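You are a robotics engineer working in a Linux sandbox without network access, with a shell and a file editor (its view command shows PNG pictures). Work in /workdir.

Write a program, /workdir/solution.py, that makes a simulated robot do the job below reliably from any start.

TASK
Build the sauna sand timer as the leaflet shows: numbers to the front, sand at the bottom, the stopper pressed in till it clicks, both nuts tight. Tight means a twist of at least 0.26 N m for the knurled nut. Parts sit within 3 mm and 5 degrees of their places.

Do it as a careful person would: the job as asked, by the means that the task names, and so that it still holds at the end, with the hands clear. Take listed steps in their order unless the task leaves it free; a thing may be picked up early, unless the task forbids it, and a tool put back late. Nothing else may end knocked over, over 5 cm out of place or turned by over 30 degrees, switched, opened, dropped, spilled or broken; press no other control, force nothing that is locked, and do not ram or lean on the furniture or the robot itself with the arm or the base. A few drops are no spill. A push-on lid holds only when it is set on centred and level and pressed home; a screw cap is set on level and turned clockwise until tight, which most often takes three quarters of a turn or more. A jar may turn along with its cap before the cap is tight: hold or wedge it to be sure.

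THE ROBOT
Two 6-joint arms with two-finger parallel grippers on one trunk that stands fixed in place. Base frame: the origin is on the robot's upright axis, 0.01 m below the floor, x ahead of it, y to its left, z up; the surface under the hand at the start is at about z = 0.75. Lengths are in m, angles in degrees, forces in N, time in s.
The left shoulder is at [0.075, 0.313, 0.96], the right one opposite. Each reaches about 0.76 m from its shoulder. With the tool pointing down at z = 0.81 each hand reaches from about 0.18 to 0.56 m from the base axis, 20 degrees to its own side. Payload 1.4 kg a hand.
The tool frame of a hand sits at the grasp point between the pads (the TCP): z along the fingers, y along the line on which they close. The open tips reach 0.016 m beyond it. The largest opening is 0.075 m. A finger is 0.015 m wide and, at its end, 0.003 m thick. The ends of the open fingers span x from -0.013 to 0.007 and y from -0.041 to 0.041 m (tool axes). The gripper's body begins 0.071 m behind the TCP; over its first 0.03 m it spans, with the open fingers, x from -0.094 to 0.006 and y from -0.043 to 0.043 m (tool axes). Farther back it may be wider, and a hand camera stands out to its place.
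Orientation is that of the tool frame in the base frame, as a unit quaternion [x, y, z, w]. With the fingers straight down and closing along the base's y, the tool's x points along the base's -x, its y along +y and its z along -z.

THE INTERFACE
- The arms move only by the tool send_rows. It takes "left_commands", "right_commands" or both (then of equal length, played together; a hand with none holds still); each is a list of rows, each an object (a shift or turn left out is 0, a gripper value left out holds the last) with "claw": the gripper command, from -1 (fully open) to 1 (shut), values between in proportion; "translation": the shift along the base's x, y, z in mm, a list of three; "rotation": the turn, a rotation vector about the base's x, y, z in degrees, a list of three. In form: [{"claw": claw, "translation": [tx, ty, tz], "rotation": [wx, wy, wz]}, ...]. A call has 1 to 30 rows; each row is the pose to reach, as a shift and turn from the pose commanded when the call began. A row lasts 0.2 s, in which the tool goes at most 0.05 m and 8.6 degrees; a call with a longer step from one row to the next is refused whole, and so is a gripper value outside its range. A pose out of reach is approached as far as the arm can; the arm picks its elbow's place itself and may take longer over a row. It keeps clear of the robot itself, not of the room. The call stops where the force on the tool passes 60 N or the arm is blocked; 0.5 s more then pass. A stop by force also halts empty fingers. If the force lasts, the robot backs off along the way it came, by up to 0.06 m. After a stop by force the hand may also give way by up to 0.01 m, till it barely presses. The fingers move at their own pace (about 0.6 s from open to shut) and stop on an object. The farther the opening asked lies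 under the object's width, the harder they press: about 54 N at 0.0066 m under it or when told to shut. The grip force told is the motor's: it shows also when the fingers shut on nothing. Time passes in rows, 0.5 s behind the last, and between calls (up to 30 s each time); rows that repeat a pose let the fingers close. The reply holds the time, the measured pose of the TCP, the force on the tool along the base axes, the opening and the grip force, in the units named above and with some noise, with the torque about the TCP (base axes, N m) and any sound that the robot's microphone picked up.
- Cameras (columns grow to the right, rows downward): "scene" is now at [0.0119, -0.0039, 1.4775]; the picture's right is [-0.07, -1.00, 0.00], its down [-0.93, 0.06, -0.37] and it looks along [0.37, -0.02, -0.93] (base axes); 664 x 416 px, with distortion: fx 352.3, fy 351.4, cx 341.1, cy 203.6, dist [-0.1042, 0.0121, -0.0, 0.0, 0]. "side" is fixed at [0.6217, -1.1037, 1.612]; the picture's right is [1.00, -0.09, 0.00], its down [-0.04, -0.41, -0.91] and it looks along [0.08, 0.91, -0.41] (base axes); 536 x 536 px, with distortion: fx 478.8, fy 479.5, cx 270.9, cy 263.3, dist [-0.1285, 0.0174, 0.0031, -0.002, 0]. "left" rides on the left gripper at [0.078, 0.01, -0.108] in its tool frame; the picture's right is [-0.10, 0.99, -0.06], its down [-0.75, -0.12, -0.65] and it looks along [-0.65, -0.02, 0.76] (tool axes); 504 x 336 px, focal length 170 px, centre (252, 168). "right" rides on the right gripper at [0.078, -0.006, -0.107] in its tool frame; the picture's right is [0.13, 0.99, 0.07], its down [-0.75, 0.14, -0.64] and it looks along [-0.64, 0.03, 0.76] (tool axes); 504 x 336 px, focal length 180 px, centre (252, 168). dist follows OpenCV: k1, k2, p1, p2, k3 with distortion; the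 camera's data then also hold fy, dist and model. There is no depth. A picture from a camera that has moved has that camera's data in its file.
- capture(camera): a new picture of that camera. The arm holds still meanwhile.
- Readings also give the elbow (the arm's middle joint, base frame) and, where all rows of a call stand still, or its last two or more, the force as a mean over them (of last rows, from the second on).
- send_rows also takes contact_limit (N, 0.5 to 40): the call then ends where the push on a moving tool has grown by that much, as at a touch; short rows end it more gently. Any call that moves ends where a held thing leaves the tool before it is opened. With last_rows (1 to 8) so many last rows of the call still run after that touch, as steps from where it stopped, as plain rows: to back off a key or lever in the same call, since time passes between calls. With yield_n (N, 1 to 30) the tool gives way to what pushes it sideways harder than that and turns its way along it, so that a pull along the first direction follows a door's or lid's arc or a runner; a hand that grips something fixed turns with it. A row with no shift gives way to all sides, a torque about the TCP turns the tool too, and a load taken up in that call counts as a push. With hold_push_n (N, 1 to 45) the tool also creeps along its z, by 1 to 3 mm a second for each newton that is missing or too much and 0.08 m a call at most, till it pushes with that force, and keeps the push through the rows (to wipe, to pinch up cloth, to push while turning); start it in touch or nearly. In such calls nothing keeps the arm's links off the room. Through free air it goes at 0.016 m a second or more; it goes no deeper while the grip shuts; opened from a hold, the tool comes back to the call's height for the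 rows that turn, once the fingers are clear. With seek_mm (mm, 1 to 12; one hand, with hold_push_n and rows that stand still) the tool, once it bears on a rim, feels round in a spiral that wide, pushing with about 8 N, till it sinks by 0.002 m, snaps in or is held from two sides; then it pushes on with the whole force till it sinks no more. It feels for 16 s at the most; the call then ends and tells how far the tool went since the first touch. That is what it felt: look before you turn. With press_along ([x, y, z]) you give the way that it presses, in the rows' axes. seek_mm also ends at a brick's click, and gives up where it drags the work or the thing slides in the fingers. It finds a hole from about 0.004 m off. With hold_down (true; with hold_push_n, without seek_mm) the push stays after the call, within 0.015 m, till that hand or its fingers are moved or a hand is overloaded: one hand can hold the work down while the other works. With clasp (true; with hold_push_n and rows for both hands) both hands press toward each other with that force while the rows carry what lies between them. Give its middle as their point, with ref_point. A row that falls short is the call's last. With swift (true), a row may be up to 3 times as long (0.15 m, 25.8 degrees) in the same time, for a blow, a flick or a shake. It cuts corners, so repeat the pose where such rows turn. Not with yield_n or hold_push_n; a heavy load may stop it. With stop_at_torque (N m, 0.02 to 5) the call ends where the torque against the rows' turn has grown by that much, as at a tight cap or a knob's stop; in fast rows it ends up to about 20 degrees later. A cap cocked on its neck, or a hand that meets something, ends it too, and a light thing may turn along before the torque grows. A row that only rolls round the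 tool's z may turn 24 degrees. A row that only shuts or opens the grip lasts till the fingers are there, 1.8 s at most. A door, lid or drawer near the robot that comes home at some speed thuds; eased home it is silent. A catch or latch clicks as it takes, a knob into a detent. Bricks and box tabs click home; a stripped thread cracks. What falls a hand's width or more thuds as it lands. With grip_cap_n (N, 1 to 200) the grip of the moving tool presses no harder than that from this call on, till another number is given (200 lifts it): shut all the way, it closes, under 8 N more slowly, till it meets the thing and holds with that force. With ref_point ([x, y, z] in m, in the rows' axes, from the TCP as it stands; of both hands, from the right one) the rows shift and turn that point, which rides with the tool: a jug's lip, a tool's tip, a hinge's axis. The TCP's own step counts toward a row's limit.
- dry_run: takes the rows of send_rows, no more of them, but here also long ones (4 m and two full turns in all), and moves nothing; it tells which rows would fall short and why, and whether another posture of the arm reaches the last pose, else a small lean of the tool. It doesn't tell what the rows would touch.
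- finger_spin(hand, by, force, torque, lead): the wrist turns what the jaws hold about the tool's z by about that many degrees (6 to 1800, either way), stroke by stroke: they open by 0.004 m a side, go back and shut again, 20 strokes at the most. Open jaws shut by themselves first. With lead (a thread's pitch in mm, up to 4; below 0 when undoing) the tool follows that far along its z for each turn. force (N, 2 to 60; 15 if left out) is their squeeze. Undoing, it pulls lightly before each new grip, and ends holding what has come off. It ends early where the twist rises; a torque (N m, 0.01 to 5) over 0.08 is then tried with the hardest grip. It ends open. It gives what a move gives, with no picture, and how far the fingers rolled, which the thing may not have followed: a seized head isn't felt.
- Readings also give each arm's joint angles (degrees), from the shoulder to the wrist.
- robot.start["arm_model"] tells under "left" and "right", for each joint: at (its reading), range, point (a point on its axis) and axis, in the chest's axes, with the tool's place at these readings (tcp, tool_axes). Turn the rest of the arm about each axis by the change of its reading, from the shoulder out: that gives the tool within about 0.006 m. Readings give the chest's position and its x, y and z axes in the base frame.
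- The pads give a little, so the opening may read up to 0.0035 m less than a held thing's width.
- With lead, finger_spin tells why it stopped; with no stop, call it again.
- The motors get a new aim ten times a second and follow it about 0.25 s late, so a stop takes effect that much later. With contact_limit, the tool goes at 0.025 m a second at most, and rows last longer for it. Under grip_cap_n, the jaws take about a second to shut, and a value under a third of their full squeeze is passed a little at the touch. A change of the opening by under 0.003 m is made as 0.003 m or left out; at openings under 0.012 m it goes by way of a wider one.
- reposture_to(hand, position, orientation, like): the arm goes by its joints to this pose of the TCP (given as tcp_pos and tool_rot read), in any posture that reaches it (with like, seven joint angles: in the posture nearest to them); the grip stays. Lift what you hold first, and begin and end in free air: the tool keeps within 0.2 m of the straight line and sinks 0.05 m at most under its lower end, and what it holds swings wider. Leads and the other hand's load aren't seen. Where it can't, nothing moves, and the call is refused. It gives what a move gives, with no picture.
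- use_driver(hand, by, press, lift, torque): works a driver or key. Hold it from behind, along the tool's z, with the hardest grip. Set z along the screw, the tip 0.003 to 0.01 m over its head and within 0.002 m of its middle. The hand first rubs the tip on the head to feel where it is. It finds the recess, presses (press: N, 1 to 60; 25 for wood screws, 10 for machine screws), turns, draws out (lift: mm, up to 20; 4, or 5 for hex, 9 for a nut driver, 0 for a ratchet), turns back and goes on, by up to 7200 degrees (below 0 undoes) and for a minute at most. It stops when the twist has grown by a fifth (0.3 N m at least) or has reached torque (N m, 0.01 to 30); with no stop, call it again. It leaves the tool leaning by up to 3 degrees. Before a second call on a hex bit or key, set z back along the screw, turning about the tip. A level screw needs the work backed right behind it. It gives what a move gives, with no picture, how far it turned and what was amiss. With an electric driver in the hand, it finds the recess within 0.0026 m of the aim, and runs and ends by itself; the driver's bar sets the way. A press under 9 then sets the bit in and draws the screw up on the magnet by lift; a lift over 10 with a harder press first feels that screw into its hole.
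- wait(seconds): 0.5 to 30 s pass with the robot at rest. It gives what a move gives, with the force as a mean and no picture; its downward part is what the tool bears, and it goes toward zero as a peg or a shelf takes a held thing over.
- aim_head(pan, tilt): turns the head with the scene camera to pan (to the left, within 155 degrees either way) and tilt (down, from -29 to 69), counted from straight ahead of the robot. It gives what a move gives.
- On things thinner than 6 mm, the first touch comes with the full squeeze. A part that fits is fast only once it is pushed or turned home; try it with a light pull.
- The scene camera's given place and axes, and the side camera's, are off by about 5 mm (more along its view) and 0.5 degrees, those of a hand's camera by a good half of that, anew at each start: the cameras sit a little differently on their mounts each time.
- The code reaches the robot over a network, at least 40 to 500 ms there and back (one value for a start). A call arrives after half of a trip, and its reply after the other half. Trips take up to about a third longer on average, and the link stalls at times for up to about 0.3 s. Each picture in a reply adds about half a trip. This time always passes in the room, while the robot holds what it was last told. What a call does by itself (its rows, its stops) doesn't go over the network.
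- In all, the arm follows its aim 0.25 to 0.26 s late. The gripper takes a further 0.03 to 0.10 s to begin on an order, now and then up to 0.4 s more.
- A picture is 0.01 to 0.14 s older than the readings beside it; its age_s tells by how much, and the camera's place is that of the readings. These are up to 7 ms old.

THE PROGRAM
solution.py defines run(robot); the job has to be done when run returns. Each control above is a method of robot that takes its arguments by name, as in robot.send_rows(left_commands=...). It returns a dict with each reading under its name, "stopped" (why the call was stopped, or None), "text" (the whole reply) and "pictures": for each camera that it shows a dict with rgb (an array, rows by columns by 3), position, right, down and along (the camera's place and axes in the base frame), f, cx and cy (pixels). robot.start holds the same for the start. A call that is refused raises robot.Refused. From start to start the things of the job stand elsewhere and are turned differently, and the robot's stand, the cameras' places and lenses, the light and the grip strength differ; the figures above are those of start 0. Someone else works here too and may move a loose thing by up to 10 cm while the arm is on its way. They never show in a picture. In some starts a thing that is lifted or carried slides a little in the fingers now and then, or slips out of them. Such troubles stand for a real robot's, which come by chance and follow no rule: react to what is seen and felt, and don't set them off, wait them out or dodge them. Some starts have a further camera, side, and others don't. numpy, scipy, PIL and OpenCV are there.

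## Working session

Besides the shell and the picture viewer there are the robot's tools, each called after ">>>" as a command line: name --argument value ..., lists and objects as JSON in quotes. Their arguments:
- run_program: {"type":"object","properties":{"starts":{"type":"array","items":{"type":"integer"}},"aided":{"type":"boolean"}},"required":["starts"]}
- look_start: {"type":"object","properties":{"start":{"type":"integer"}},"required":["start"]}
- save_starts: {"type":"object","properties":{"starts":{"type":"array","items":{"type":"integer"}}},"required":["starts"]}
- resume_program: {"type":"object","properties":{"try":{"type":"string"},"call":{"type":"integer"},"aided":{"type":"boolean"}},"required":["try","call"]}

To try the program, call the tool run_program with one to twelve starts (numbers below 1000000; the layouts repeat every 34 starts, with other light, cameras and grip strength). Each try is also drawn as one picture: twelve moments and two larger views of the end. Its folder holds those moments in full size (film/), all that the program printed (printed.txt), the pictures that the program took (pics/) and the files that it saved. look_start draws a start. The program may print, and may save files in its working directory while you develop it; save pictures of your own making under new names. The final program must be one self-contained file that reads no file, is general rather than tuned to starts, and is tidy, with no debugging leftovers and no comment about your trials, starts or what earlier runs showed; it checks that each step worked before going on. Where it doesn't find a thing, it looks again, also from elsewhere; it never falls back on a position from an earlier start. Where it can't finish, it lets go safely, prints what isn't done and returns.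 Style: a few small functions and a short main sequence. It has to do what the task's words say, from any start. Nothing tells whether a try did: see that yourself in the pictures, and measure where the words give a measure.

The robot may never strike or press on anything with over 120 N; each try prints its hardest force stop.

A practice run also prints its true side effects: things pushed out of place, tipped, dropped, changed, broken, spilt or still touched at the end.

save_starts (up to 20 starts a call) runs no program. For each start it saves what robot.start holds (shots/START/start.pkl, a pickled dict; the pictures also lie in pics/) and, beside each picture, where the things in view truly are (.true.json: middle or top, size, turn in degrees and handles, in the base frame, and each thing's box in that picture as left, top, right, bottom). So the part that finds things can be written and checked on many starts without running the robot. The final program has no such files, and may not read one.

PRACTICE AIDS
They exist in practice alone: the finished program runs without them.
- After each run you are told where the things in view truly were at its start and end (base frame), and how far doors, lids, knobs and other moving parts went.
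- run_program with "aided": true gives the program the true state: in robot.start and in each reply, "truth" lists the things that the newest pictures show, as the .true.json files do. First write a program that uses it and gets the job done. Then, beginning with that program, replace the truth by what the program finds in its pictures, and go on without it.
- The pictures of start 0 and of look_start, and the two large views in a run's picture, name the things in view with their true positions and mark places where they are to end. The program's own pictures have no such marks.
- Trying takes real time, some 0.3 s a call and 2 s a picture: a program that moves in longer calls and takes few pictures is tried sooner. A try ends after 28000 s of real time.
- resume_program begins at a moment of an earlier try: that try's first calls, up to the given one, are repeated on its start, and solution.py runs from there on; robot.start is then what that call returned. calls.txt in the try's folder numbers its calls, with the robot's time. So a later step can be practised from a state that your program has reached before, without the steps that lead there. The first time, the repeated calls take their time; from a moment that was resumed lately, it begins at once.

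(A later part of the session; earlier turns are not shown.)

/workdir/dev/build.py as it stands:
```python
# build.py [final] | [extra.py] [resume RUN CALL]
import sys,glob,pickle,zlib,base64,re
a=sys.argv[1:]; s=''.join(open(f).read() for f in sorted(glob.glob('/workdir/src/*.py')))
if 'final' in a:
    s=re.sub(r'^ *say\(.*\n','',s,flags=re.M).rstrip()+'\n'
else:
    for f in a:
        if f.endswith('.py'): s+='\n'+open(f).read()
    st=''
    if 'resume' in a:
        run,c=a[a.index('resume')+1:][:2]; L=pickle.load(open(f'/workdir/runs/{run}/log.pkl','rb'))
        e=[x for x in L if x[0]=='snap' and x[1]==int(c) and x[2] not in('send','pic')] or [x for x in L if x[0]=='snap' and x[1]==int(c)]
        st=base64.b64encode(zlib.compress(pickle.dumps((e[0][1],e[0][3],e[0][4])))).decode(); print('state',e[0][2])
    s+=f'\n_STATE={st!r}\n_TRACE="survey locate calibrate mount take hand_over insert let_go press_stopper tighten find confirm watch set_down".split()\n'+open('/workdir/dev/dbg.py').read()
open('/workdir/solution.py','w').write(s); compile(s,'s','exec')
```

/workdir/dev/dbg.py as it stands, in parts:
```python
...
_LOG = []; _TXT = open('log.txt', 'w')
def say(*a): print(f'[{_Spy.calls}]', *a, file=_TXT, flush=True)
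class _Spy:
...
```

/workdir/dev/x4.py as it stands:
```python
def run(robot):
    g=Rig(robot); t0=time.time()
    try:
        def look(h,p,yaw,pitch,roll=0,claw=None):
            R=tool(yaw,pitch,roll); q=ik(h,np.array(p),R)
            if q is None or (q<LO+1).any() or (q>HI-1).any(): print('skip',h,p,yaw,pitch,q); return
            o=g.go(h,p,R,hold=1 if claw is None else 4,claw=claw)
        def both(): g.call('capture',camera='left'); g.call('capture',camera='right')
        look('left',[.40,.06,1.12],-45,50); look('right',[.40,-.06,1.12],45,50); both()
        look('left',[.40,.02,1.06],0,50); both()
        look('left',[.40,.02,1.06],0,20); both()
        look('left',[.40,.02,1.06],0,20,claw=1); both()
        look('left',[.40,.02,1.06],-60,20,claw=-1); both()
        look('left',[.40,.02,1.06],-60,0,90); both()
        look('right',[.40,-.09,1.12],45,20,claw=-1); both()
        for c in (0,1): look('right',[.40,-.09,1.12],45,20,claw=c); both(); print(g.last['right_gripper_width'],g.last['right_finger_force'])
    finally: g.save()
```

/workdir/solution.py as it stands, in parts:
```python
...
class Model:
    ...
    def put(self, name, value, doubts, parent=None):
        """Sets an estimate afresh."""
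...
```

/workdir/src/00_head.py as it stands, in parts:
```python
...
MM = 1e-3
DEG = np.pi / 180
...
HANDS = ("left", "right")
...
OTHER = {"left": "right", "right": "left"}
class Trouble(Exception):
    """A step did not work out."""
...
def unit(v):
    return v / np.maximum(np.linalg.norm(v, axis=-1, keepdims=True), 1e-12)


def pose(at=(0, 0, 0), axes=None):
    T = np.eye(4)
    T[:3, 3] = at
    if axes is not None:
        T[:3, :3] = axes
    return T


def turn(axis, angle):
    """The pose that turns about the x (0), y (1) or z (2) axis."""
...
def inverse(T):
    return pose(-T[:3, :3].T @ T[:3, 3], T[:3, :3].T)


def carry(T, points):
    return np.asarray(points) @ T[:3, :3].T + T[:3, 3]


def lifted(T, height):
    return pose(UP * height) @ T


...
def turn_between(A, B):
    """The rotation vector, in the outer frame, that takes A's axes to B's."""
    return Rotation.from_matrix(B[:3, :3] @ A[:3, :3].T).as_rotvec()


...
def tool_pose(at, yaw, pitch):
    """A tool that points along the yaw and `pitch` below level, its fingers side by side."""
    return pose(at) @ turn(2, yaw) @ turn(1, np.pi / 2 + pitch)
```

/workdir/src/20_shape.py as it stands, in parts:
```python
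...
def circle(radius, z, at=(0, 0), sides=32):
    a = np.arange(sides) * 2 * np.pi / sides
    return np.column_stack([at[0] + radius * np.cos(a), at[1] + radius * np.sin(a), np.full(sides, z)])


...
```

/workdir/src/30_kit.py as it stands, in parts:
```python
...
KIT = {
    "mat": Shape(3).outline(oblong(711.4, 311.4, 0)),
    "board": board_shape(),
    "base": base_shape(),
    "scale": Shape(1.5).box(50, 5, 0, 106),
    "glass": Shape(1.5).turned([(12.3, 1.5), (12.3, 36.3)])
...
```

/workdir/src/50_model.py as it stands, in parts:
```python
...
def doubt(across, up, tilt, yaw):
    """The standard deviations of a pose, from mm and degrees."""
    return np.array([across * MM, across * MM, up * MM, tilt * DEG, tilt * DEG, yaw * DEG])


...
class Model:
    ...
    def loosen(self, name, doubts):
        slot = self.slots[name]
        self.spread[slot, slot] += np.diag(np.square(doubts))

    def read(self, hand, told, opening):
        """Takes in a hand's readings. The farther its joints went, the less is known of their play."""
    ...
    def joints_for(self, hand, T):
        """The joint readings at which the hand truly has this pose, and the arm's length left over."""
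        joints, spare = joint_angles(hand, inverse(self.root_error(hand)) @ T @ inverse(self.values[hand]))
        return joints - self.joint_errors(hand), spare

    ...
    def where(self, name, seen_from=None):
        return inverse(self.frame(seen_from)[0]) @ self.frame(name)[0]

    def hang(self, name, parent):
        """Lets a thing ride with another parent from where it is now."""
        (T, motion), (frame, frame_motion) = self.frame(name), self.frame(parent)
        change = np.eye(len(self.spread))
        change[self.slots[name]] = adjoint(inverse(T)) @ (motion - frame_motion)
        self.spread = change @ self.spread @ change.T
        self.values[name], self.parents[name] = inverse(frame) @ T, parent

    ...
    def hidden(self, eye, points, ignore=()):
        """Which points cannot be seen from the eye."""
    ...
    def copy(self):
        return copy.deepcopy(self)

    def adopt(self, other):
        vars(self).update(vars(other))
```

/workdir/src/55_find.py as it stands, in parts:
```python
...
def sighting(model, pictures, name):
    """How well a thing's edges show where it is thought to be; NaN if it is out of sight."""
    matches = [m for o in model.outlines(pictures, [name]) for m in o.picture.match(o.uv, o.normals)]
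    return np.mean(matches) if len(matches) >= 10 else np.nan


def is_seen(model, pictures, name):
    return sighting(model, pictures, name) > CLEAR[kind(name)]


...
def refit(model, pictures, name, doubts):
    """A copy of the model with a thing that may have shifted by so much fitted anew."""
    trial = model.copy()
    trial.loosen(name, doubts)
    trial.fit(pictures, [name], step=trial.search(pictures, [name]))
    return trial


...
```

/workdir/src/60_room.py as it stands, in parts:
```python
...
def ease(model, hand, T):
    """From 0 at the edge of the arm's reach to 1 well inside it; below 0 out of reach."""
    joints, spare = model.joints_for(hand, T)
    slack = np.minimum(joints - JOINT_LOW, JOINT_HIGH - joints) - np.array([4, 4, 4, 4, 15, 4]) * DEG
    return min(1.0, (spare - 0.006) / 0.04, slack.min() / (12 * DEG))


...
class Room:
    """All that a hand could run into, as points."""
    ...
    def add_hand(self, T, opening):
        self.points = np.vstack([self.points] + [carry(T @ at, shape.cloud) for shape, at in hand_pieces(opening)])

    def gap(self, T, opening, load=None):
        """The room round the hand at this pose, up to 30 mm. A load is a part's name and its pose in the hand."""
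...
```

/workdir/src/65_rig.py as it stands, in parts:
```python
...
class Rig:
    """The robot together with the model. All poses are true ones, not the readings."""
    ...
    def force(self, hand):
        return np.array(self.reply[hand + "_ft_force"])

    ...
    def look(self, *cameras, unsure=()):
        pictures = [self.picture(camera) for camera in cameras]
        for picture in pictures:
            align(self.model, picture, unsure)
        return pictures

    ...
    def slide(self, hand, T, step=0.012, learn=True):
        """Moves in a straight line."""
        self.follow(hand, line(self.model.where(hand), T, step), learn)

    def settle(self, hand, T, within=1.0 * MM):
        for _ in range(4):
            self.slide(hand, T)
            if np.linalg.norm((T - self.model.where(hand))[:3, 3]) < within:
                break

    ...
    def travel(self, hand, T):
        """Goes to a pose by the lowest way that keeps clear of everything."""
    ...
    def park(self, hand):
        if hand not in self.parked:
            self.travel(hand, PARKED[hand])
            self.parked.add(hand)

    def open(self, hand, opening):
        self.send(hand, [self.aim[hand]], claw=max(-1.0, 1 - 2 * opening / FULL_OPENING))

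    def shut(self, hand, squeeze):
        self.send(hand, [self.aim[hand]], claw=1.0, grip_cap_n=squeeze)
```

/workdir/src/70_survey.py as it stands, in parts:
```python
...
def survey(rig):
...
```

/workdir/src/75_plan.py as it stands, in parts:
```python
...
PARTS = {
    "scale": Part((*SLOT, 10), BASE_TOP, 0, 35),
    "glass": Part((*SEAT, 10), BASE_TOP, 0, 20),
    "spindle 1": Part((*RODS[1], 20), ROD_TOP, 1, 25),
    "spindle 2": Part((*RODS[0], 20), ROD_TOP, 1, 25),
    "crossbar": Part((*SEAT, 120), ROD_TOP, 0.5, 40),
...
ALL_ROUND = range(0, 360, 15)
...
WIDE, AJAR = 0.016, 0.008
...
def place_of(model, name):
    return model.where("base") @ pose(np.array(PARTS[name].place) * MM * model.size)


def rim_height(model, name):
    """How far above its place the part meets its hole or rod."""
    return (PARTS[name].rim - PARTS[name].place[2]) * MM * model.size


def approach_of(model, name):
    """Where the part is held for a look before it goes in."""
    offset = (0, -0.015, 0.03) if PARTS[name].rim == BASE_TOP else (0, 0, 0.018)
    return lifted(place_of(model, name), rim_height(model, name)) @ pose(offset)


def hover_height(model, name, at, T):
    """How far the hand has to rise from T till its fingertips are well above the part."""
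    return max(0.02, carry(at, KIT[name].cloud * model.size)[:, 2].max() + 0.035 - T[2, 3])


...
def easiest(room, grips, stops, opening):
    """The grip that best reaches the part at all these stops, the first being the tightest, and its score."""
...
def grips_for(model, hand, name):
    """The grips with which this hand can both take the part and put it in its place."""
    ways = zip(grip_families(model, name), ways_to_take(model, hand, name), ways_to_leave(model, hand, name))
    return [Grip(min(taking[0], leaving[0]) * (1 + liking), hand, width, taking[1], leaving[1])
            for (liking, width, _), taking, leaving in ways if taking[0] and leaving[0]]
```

```bash
cd /workdir && export OMP_NUM_THREADS=1 OPENBLAS_NUM_THREADS=1 && cat >> src/75_plan.py <<'EOF'
def spins_of(name):
    """The turns about its foot that leave a part as good as before."""
    if name == "scale":
        return [np.eye(4)]
    return [turn(2, yaw * DEG) for yaw in ((0, 180) if name == "crossbar" else ALL_ROUND)]


def spin_to_leave(model, hand, name):
    """How the held part is best turned in its place; None if this grip can't take it there."""
    held, room = model.values[name], Room(model, hand, ignore=HANDS)
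    stops = [lifted(place_of(model, name), PARTS[name].slack * MM + 0.003), approach_of(model, name)]
    score, grip = easiest(room, [spin @ inverse(held) for spin in spins_of(name)], stops, model.opening[hand] + AJAR)
    return grip @ held if score else None


def watch_pose(model, hand, works, targets):
    """A pose from which this hand's camera sees the targets from the side while the other hand works."""
    model, room, worker = model.copy(), Room(model, hand), OTHER[hand]
    for T in works:
        room.add_hand(T, model.opening[worker] + AJAR)
    model.joints[worker] = model.joints_for(worker, works[0])[0]
    focus, lens = np.mean(targets, 0), model.values[hand + " lens"][:3, 3]
    first_view = unit((focus - model.where(worker + " lens")[:3, 3])[:2])
    views = []
    for yaw, slope, distance, aside, above in itertools.product(
            np.arange(-100, 101, 15) * DEG, (12 * DEG, 32 * DEG), (0.14, 0.17, 0.21, 0.27),
            (-33 * DEG, 0, 33 * DEG), (5 * DEG, 22 * DEG)):
        eye = focus - distance * tool_pose(focus, yaw, slope)[:3, 2]
        across = abs(first_view @ (np.sin(yaw), -np.cos(yaw)))
        views.append((across / distance, eye, tool_pose(eye, yaw + aside, slope + 40 * DEG - above) @ pose(-lens)))
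    best = (0.0, None)
    for bound, eye, T in sorted(views, key=lambda view: -view[0]):
        if bound <= best[0]:
            break
        if ease(model, hand, T) > 0.2 and room.gap(T, model.opening[hand]) > 0.025:
            model.joints[hand] = model.joints_for(hand, T)[0]
            best = max(best, (bound * np.mean(~model.hidden(eye, targets, ignore=KIT)) ** 2, T), key=lambda v: v[0])
    return best[1]


EOF
cat > src/80_steps.py <<'EOF'
# ---------------------------------------------------------------- taking parts

def confirm(rig, pictures, name, doubts):
    """Says if the part is about where it is thought to be, and follows it if it has shifted."""
    model = rig.model
    trial = refit(model, pictures, name, doubts)
    say('sight', name, sighting(model, pictures, name), sighting(trial, pictures, name))
    if is_seen(trial, pictures, name) and not sighting(trial, pictures, name) < sighting(model, pictures, name) + 0.08:
        model.adopt(trial)
    return is_seen(model, pictures, name)


def clasp(rig, hand, name, width):
    """Shuts the fingers on a part, which then rides with the hand, midway between them."""
    model = rig.model
    rig.shut(hand, PARTS[name].squeeze)
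    say('width', width / MM, model.opening[hand] / MM, rig.reply[hand + '_finger_force'])
    if not -4 * MM < model.opening[hand] - width < 4 * MM:
        raise Trouble(f"the fingers missed the {name}")
    model.hang(name, hand)
    model.loosen(name, doubt(0.8, 0.5, 1.0, 0))


def take(rig, name, grip):
    model, hand = rig.model, grip.hand

    def goal(height):
        return lifted(model.where(name) @ grip.take, height)

    hover = hover_height(model, name, model.where(name), goal(0))
    rig.park(OTHER[hand])
    rig.open(hand, grip.width + WIDE)
    rig.travel(hand, goal(hover))
    for height in (0.008, 0):
        if not confirm(rig, rig.look(hand), name, doubt(5, 0.5, 0.5, 3)):
            raise Trouble(f"the {name} is no longer there")
        rig.settle(hand, goal(height), 1.2 * MM + height / 2)
        say('off', (model.where(hand) - goal(height))[:3, 3] / MM)
    clasp(rig, hand, name, grip.width)
    rig.slide(hand, lifted(model.where(hand), 0.035), 0.005)
    confirm(rig, rig.look(hand), name, doubt(3, 3, 4, 2))


# ---------------------------------------------------------------- putting parts in

def watch(rig, hand, works, targets):
    """Brings this hand's camera beside the other hand's work. Gives the cameras to look with."""
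    T = watch_pose(rig.model, hand, works, targets)
    if T is None:
        return [OTHER[hand]]
    rig.travel(hand, T)
    return [OTHER[hand], hand]


def insert(rig, hand, name):
    model = rig.model
    spin, rim = spin_to_leave(model, hand, name), rim_height(model, name)

    def goal(at):
        return at @ spin @ inverse(model.values[name])

    def level(height):
        return lifted(place_of(model, name), height)

    def state():
        E = inverse(place_of(model, name)) @ model.where(name) @ inverse(spin)
        return E[:3, 3] / MM, turn_between(np.eye(4), E) / DEG, rig.force(hand)

    rig.travel(hand, goal(approach_of(model, name)))
    ring = np.vstack([circle(12, z, sides=6) for z in (-8, 5, 20)]) * MM
    cameras = watch(rig, OTHER[hand], [goal(level(rim)), goal(level(0))], carry(level(rim), ring))
    confirm(rig, rig.look(*cameras), name, doubt(3, 3, 4, 2))
    say('held', model.values[name][:3, 3] / MM, *state())
    rig.slide(hand, goal(level(rim + 0.012)))
    say(*state())
    rig.slide(hand, goal(level(rim + 0.006)))
    say(*state())
    confirm(rig, rig.look(*cameras), name, doubt(3, 3, 4, 2))
    say('held', model.values[name][:3, 3] / MM, *state())
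    for depth in (-3, -1, 1, 3, 5):
        rig.slide(hand, goal(level(rim - depth * MM)), learn=depth < 0)
        say(rim / MM - depth, *state())
    rig.look(*cameras)
    say('seen', *state())
    if state()[0][2] * MM > rim - 0.002:
        raise Trouble("stuck")
    end = PARTS[name].slack * MM
    for height in np.linspace(rim - 0.005, end, int((rim - end) / 0.02) + 2)[1:]:
        rig.slide(hand, goal(level(height)), 0.006, learn=False)
        say(height / MM, *state())
    model.hang(name, "base")
    rig.open(hand, model.opening[hand] + AJAR)
    rig.slide(hand, lifted(model.where(hand), hover_height(model, name, model.where(name), model.where(hand))), 0.006)
    model.put(name, pose(np.array(PARTS[name].place) * MM * model.size) @ spin, doubt(0.5, 3, 0.7, 0.3), "base")
    model.loosen("base", doubt(0.7, 0, 0, 0.4))
    confirm(rig, rig.look(*cameras), name, doubt(1, 5, 2, 1))
    say('placed', model.values[name][:3, 3] / MM / model.size, 'base', model.values['base'][:3, 3] / MM)


def mount(rig, name):
    hand = "left" if rig.model.values[name][0, 3] < 0 else "right"
    take(rig, name, max(grips_for(rig.model, hand, name), key=lambda g: g.score))
    insert(rig, hand, name)


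EOF
cat > dev/m1.py <<'EOF'
def run(robot):
    rig = Rig(robot)
    if 'board' not in rig.model.values: survey(rig)
    for name in PARTS:
        if rig.model.parents[name] in HANDS: insert(rig, rig.model.parents[name], name)
        elif rig.model.parents[name] != 'base': mount(rig, name)
EOF
python - <<'EOF'
p='/workdir/dev/dbg.py'; s=open(p).read()
s=s.replace("def say(*a): print(f'[{_Spy.calls}]', *a,","def say(*a): print(f'[{_Spy.calls}]', *[round(float(x), 2) if isinstance(x, (float, np.floating)) else '(' + ' '.join(f'{v:.1f}' for v in x.ravel()) + ')' if isinstance(x, np.ndarray) else x for x in a],")
open(p,'w').write(s)
EOF
python dev/build.py dev/m1.py
```

```text
(no output)
```

>>> run_program --starts '[29,28]' --aided true

```text
start 29: the program ran to its end; ended at 56 s after 41 calls; force stops 0; side effects: timer scale is still touched; picture: runs/012_start29/film.png
truly, at the start (base frame, m): minute scale middle [0.56, 0.296, 0.799], turned -93.0 degrees; sand glass middle [0.553, 0.194, 0.804], turned 150.0 degrees; spindle middle [0.422, 0.316, 0.794], turned 42.0 degrees; spindle middle [0.404, 0.207, 0.794], turned 136.0 degrees; timer crossbar middle [0.545, -0.206, 0.762], turned -60.0 degrees; timer washer middle [0.447, -0.202, 0.757], turned -79.0 degrees; timer washer middle [0.445, -0.268, 0.757], turned 115.0 degrees; rubber stopper middle [0.418, -0.076, 0.759], turned 150.0 degrees; knurled nut middle [0.362, -0.173, 0.756], turned -134.0 degrees; knurled nut middle [0.326, -0.28, 0.756], turned 142.0 degrees; timer base middle [0.49, 0.02, 0.816], turned -93.0 degrees; sand timer kit board middle [0.46, 0.022, 0.756], turned -93.0 degrees
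truly, at the end (base frame, m): minute scale middle [0.511, 0.017, 0.816], turned -93.0 degrees; sand glass middle [0.553, 0.194, 0.804], turned 150.0 degrees; spindle middle [0.422, 0.316, 0.794], turned 42.0 degrees; spindle middle [0.404, 0.207, 0.794], turned 136.0 degrees; timer crossbar middle [0.545, -0.206, 0.762], turned -60.0 degrees; timer washer middle [0.447, -0.202, 0.757], turned -79.0 degrees; timer washer middle [0.444, -0.268, 0.757], turned 115.0 degrees; rubber stopper middle [0.418, -0.076, 0.759], turned 150.0 degrees; knurled nut middle [0.362, -0.173, 0.756], turned -134.0 degrees; knurled nut middle [0.326, -0.28, 0.756], turned 142.0 degrees; timer base middle [0.49, 0.02, 0.816], turned -93.0 degrees; sand timer kit board middle [0.46, 0.022, 0.756], turned -93.0 degrees; timer leaflet middle [0.788, 0.091, 0.869], turned -84.0 degrees; pail handle middle [0.349, -0.199, 0.491], turned -93.0 degrees; sauna pail kit board middle [0.455, 0.022, 0.48], turned -93.0 degrees; dowel cap middle [0.349, -0.006, 0.487], turned -93.0 degrees
line 1389, in run
    try: _run(_Spy(robot))
         ~~~~^^^^^^^^^^^^^
  File "solution.py", line 1335, in run
    elif rig.model.parents[name] != 'base': mount(rig, name)
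                                            ~~~~~^^^^^^^^^^^
  File "solution.py", line 1379, in f
    try: r = g(*a, **k)
             ~^^^^^^^^^
  File "solution.py", line 1326, in mount
    insert(rig, hand, name)
    ~~~~~~^^^^^^^^^^^^^^^^^
  File "solution.py", line 1379, in f
    try: r = g(*a, **k)
             ~^^^^^^^^^
  File "solution.py", line 1309, in insert
    raise Trouble("stuck")
<run_path>.Trouble: stuck

start 28: the program ran to its end; ended at 185 s after 105 calls; force stops 0; side effects: timer spindle1 is still touched; picture: runs/012_start28/film.png
truly, at the start (base frame, m): minute scale middle [0.522, 0.269, 0.808], turned -91.0 degrees; sand glass middle [0.517, 0.164, 0.813], turned -154.0 degrees; spindle middle [0.4, 0.273, 0.804], turned -122.0 degrees; spindle middle [0.384, 0.189, 0.804], turned -145.0 degrees; timer crossbar middle [0.499, -0.237, 0.77], turned 105.0 degrees; timer washer middle [0.414, -0.243, 0.766], turned -67.0 degrees; timer washer middle [0.41, -0.308, 0.766], turned 87.0 degrees; rubber stopper middle [0.353, -0.109, 0.767], turned 134.0 degrees; knurled nut middle [0.34, -0.256, 0.764], turned -21.0 degrees; knurled nut middle [0.306, -0.313, 0.764], turned -179.0 degrees; timer base middle [0.455, -0.015, 0.826], turned -93.0 degrees; sand timer kit board middle [0.423, -0.014, 0.764], turned -93.0 degrees
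truly, at the end (base frame, m): minute scale middle [0.474, -0.016, 0.814], turned -93.0 degrees; sand glass middle [0.451, -0.015, 0.819], turned -169.0 degrees; spindle middle [0.4, 0.273, 0.804], turned -122.0 degrees; spindle middle [0.45, -0.07, 0.944], turned -159.0 degrees; timer crossbar middle [0.499, -0.237, 0.77], turned 105.0 degrees; timer washer middle [0.414, -0.243, 0.766], turned -67.0 degrees; timer washer middle [0.41, -0.308, 0.766], turned 87.0 degrees; rubber stopper middle [0.353, -0.109, 0.767], turned 134.0 degrees; knurled nut middle [0.34, -0.256, 0.764], turned -21.0 degrees; knurled nut middle [0.306, -0.313, 0.764], turned -179.0 degrees; timer base middle [0.455, -0.015, 0.826], turned -93.0 degrees; sand timer kit board middle [0.423, -0.014, 0.764], turned -93.0 degrees; timer leaflet middle [0.758, 0.007, 0.877], turned -95.0 degrees
line 1389, in run
    try: _run(_Spy(robot))
         ~~~~^^^^^^^^^^^^^
  File "solution.py", line 1335, in run
    elif rig.model.parents[name] != 'base': mount(rig, name)
                                            ~~~~~^^^^^^^^^^^
  File "solution.py", line 1379, in f
    try: r = g(*a, **k)
             ~^^^^^^^^^
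  File "solution.py", line 1326, in mount
    insert(rig, hand, name)
    ~~~~~~^^^^^^^^^^^^^^^^^
  File "solution.py", line 1379, in f
    try: r = g(*a, **k)
             ~^^^^^^^^^
  File "solution.py", line 1309, in insert
    raise Trouble("stuck")
<run_path>.Trouble: stuck
```

```bash
cd /workdir; for r in runs/012*; do echo $r; grep -v "> locate" $r/log.txt | grep -v "locate.*True"| cut -c1-200 | head -90; done
```

```text
runs/012_start28
[0] > survey
[4] > calibrate right
[10] > calibrate left
[16] > mount scale
[16] > take scale
[20] > confirm scale
[20] sight scale 0.62 0.66
[20] < confirm scale True
[21] off (-0.2 -0.7 0.0)
[22] > confirm scale
[22] sight scale 0.69 0.67
[22] < confirm scale True
[23] off (-1.1 0.3 0.4)
[24] width 47.73 47.3 31.1
[26] > confirm scale
[26] sight scale 0.72 0.76
[26] < confirm scale True
[26] > insert left scale
[27] > watch right
[30] > confirm scale
[30] sight scale 0.75 0.75
[30] < confirm scale True
[30] held (51.8 -1.3 74.4) (4.4 -17.4 41.2) (0.3 -0.5 -0.4) (-0.3 -1.6 0.5)
[31] (-0.9 0.1 23.1) (0.1 -0.5 -0.0) (-1.5 1.0 -0.5)
[32] (1.9 0.6 16.4) (0.2 -0.4 0.0) (-1.1 1.6 0.1)
[34] > confirm scale
[34] sight scale 0.53 0.53
[34] < confirm scale True
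[34] held (51.7 -1.3 74.7) (0.4 0.7 15.6) (0.1 -0.3 -0.2) (-1.1 1.6 0.1)
[35] 12.54 (1.1 1.8 13.5) (0.1 -0.3 -0.1) (-0.5 0.6 0.3)
[36] 10.54 (-1.0 -0.5 8.9) (-0.1 -0.0 0.1) (-0.2 -0.9 0.4)
[37] 8.54 (-0.6 -0.5 8.7) (-0.1 0.1 -0.2) (-1.3 1.5 0.0)
[38] 6.54 (-0.4 -1.4 5.5) (-0.4 0.0 0.3) (-1.6 1.3 -0.5)
[39] 4.54 (-0.2 -0.9 5.1) (-0.1 0.1 -0.0) (1.2 -0.2 -0.4)
[41] seen (-0.2 -0.7 4.3) (-0.3 -0.0 -0.3) (1.2 -0.2 -0.4)
[42] 0.0 (0.0 -0.1 1.0) (-0.0 0.1 0.1) (-0.3 -0.3 0.9)
[46] > confirm scale
[46] sight scale 0.56 0.6
[46] < confirm scale True
[46] placed (-0.1 20.0 7.6) base (0.1 31.8 0.0)
[46] > mount glass
[46] > take glass
[50] > confirm glass
[50] sight glass 0.58 0.61
[50] < confirm glass True
[51] off (0.0 0.3 -0.6)
[52] > confirm glass
[52] sight glass 0.62 0.63
[52] < confirm glass True
[53] off (-0.2 0.5 -0.7)
[54] width 24.8 24.0 16.1
[56] > confirm glass
[56] sight glass 0.61 0.63
[56] < confirm glass True
[56] > insert left glass
[58] > watch right
[61] > confirm glass
[61] sight glass 0.53 0.54
[61] < confirm glass True
[61] held (62.4 -0.6 85.5) (-2.0 -19.3 35.9) (-0.2 0.2 0.2) (0.3 -0.3 -0.1)
[62] (-2.4 -5.8 17.7) (-0.6 0.6 -0.1) (-1.1 2.0 -1.2)
[63] (-2.0 -3.5 12.7) (-0.4 0.4 -0.1) (-0.4 -0.5 0.6)
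[65] > confirm glass
[65] sight glass 0.48 0.5
[65] < confirm glass True
[65] held (62.5 -0.6 85.8) (-0.6 -3.7 12.7) (-0.5 0.6 -0.2) (-0.4 -0.5 0.6)
[66] 12.54 (-1.3 -3.2 10.0) (-0.7 0.3 -0.1) (0.5 -0.5 0.8)
[67] 10.54 (-3.0 2.0 10.7) (0.3 0.3 0.4) (0.5 -0.6 -0.3)
[68] 8.54 (2.8 0.6 10.4) (0.2 -0.4 -0.2) (0.0 0.3 1.3)
[69] 6.54 (0.2 0.8 8.5) (-0.0 -0.1 0.2) (0.5 -1.1 0.8)
[70] 4.54 (1.1 -1.1 4.7) (-0.2 -0.0 -0.3) (0.9 0.0 -0.2)
[72] seen (-0.2 0.3 5.0) (-0.2 0.0 -0.1) (0.9 0.0 -0.2)
[73] 0.0 (0.3 -0.1 -1.2) (-0.1 0.0 0.2) (-0.1 -0.5 0.0)
[77] > confirm glass
[77] sight glass 0.43 0.42
[77] < confirm glass True
[77] placed (0.4 -2.5 7.7) base (-0.2 31.8 0.0)
[77] > mount spindle 1
[77] > take spindle 1
[81] > confirm spindle 1
[81] sight spindle 1 0.68 0.68
[81] < confirm spindle 1 True
[82] off (-1.5 -0.6 0.0)
[83] > confirm spindle 1
[83] sight spindle 1 0.73 0.74
[83] < confirm spindle 1 True
[87] off (0.4 1.2 -0.4)
[88] width 20.03 19.2 21.2
[90] > confirm spindle 1
[90] sight spindle 1 0.58 0.61
runs/012_start29
[0] > survey
[4] > calibrate right
[10] > calibrate left
[16] > mount scale
[16] > take scale
[20] > confirm scale
[20] sight scale 0.72 0.74
[20] < confirm scale True
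[21] off (-1.7 -1.2 0.9)
[22] > confirm scale
[22] sight scale 0.74 0.71
[22] < confirm scale True
[23] off (-0.4 0.6 0.1)
[24] width 46.8 45.8 31.9
[26] > confirm scale
[26] sight scale 0.7 0.72
[26] < confirm scale True
[26] > insert left scale
[27] > watch right
[30] > confirm scale
[30] sight scale 0.66 0.63
[30] < confirm scale True
[30] held (53.6 0.0 72.2) (0.8 -15.1 39.9) (-0.1 0.0 -0.4) (0.2 -0.7 1.2)
[31] (-2.2 -1.6 19.2) (-0.4 0.4 0.0) (-2.2 1.4 0.1)
[32] (2.3 0.6 16.7) (0.4 -0.4 0.1) (0.3 0.5 0.3)
[34] > confirm scale
[34] sight scale 0.56 0.61
[34] < confirm scale True
[34] held (53.5 0.0 72.3) (1.7 0.3 16.3) (0.5 -0.4 -0.7) (0.3 0.5 0.3)
[35] 12.34 (-3.6 -1.4 10.2) (-0.1 0.4 -0.1) (-2.1 1.4 -0.2)
[36] 10.34 (0.1 -2.4 9.7) (-0.3 -0.0 -0.2) (-0.3 -0.4 -0.8)
[37] 8.34 (2.0 1.4 10.9) (0.4 -0.3 0.0) (-1.2 0.8 0.6)
[38] 6.34 (0.7 3.1 9.3) (0.6 -0.4 0.1) (-0.8 -0.2 2.6)
[39] 4.34 (1.7 2.0 9.3) (0.6 -0.2 -0.1) (-0.2 0.3 0.9)
[41] seen (1.9 2.6 9.5) (0.8 -0.4 -0.5) (-0.2 0.3 0.9)
[41] ! insert left scale stuck
[41] ! mount scale stuck
[41] Traceback (most recent call last):
  File "solution.py", line 1389, in run
    try: _run(_Spy(robot))
         ~~~~^^^^^^^^^^^^^
  File "solution.py", line 1335, in run
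    elif rig.model.parents[name] != 'base': mount(rig, name)
                                            ~~~~~^^^^^^^^^^^
  File "solution.py", line 1379, in f
    try: r = g(*a, **k)
             ~^^^^^^^^^
  File "solution.py", line 1326, in mount
    insert(rig, hand, name)
    ~~~~~~^^^^^^^^^^^^^^^^^
  File "solution.py", line 1379, in f
    try: r = g(*a, **k)
             ~^^^^^^^^^
  File "solution.py", line 1309, in insert
    raise Trouble("stuck")
<run_path>.Trouble: stuck

[41] cpu 8
```

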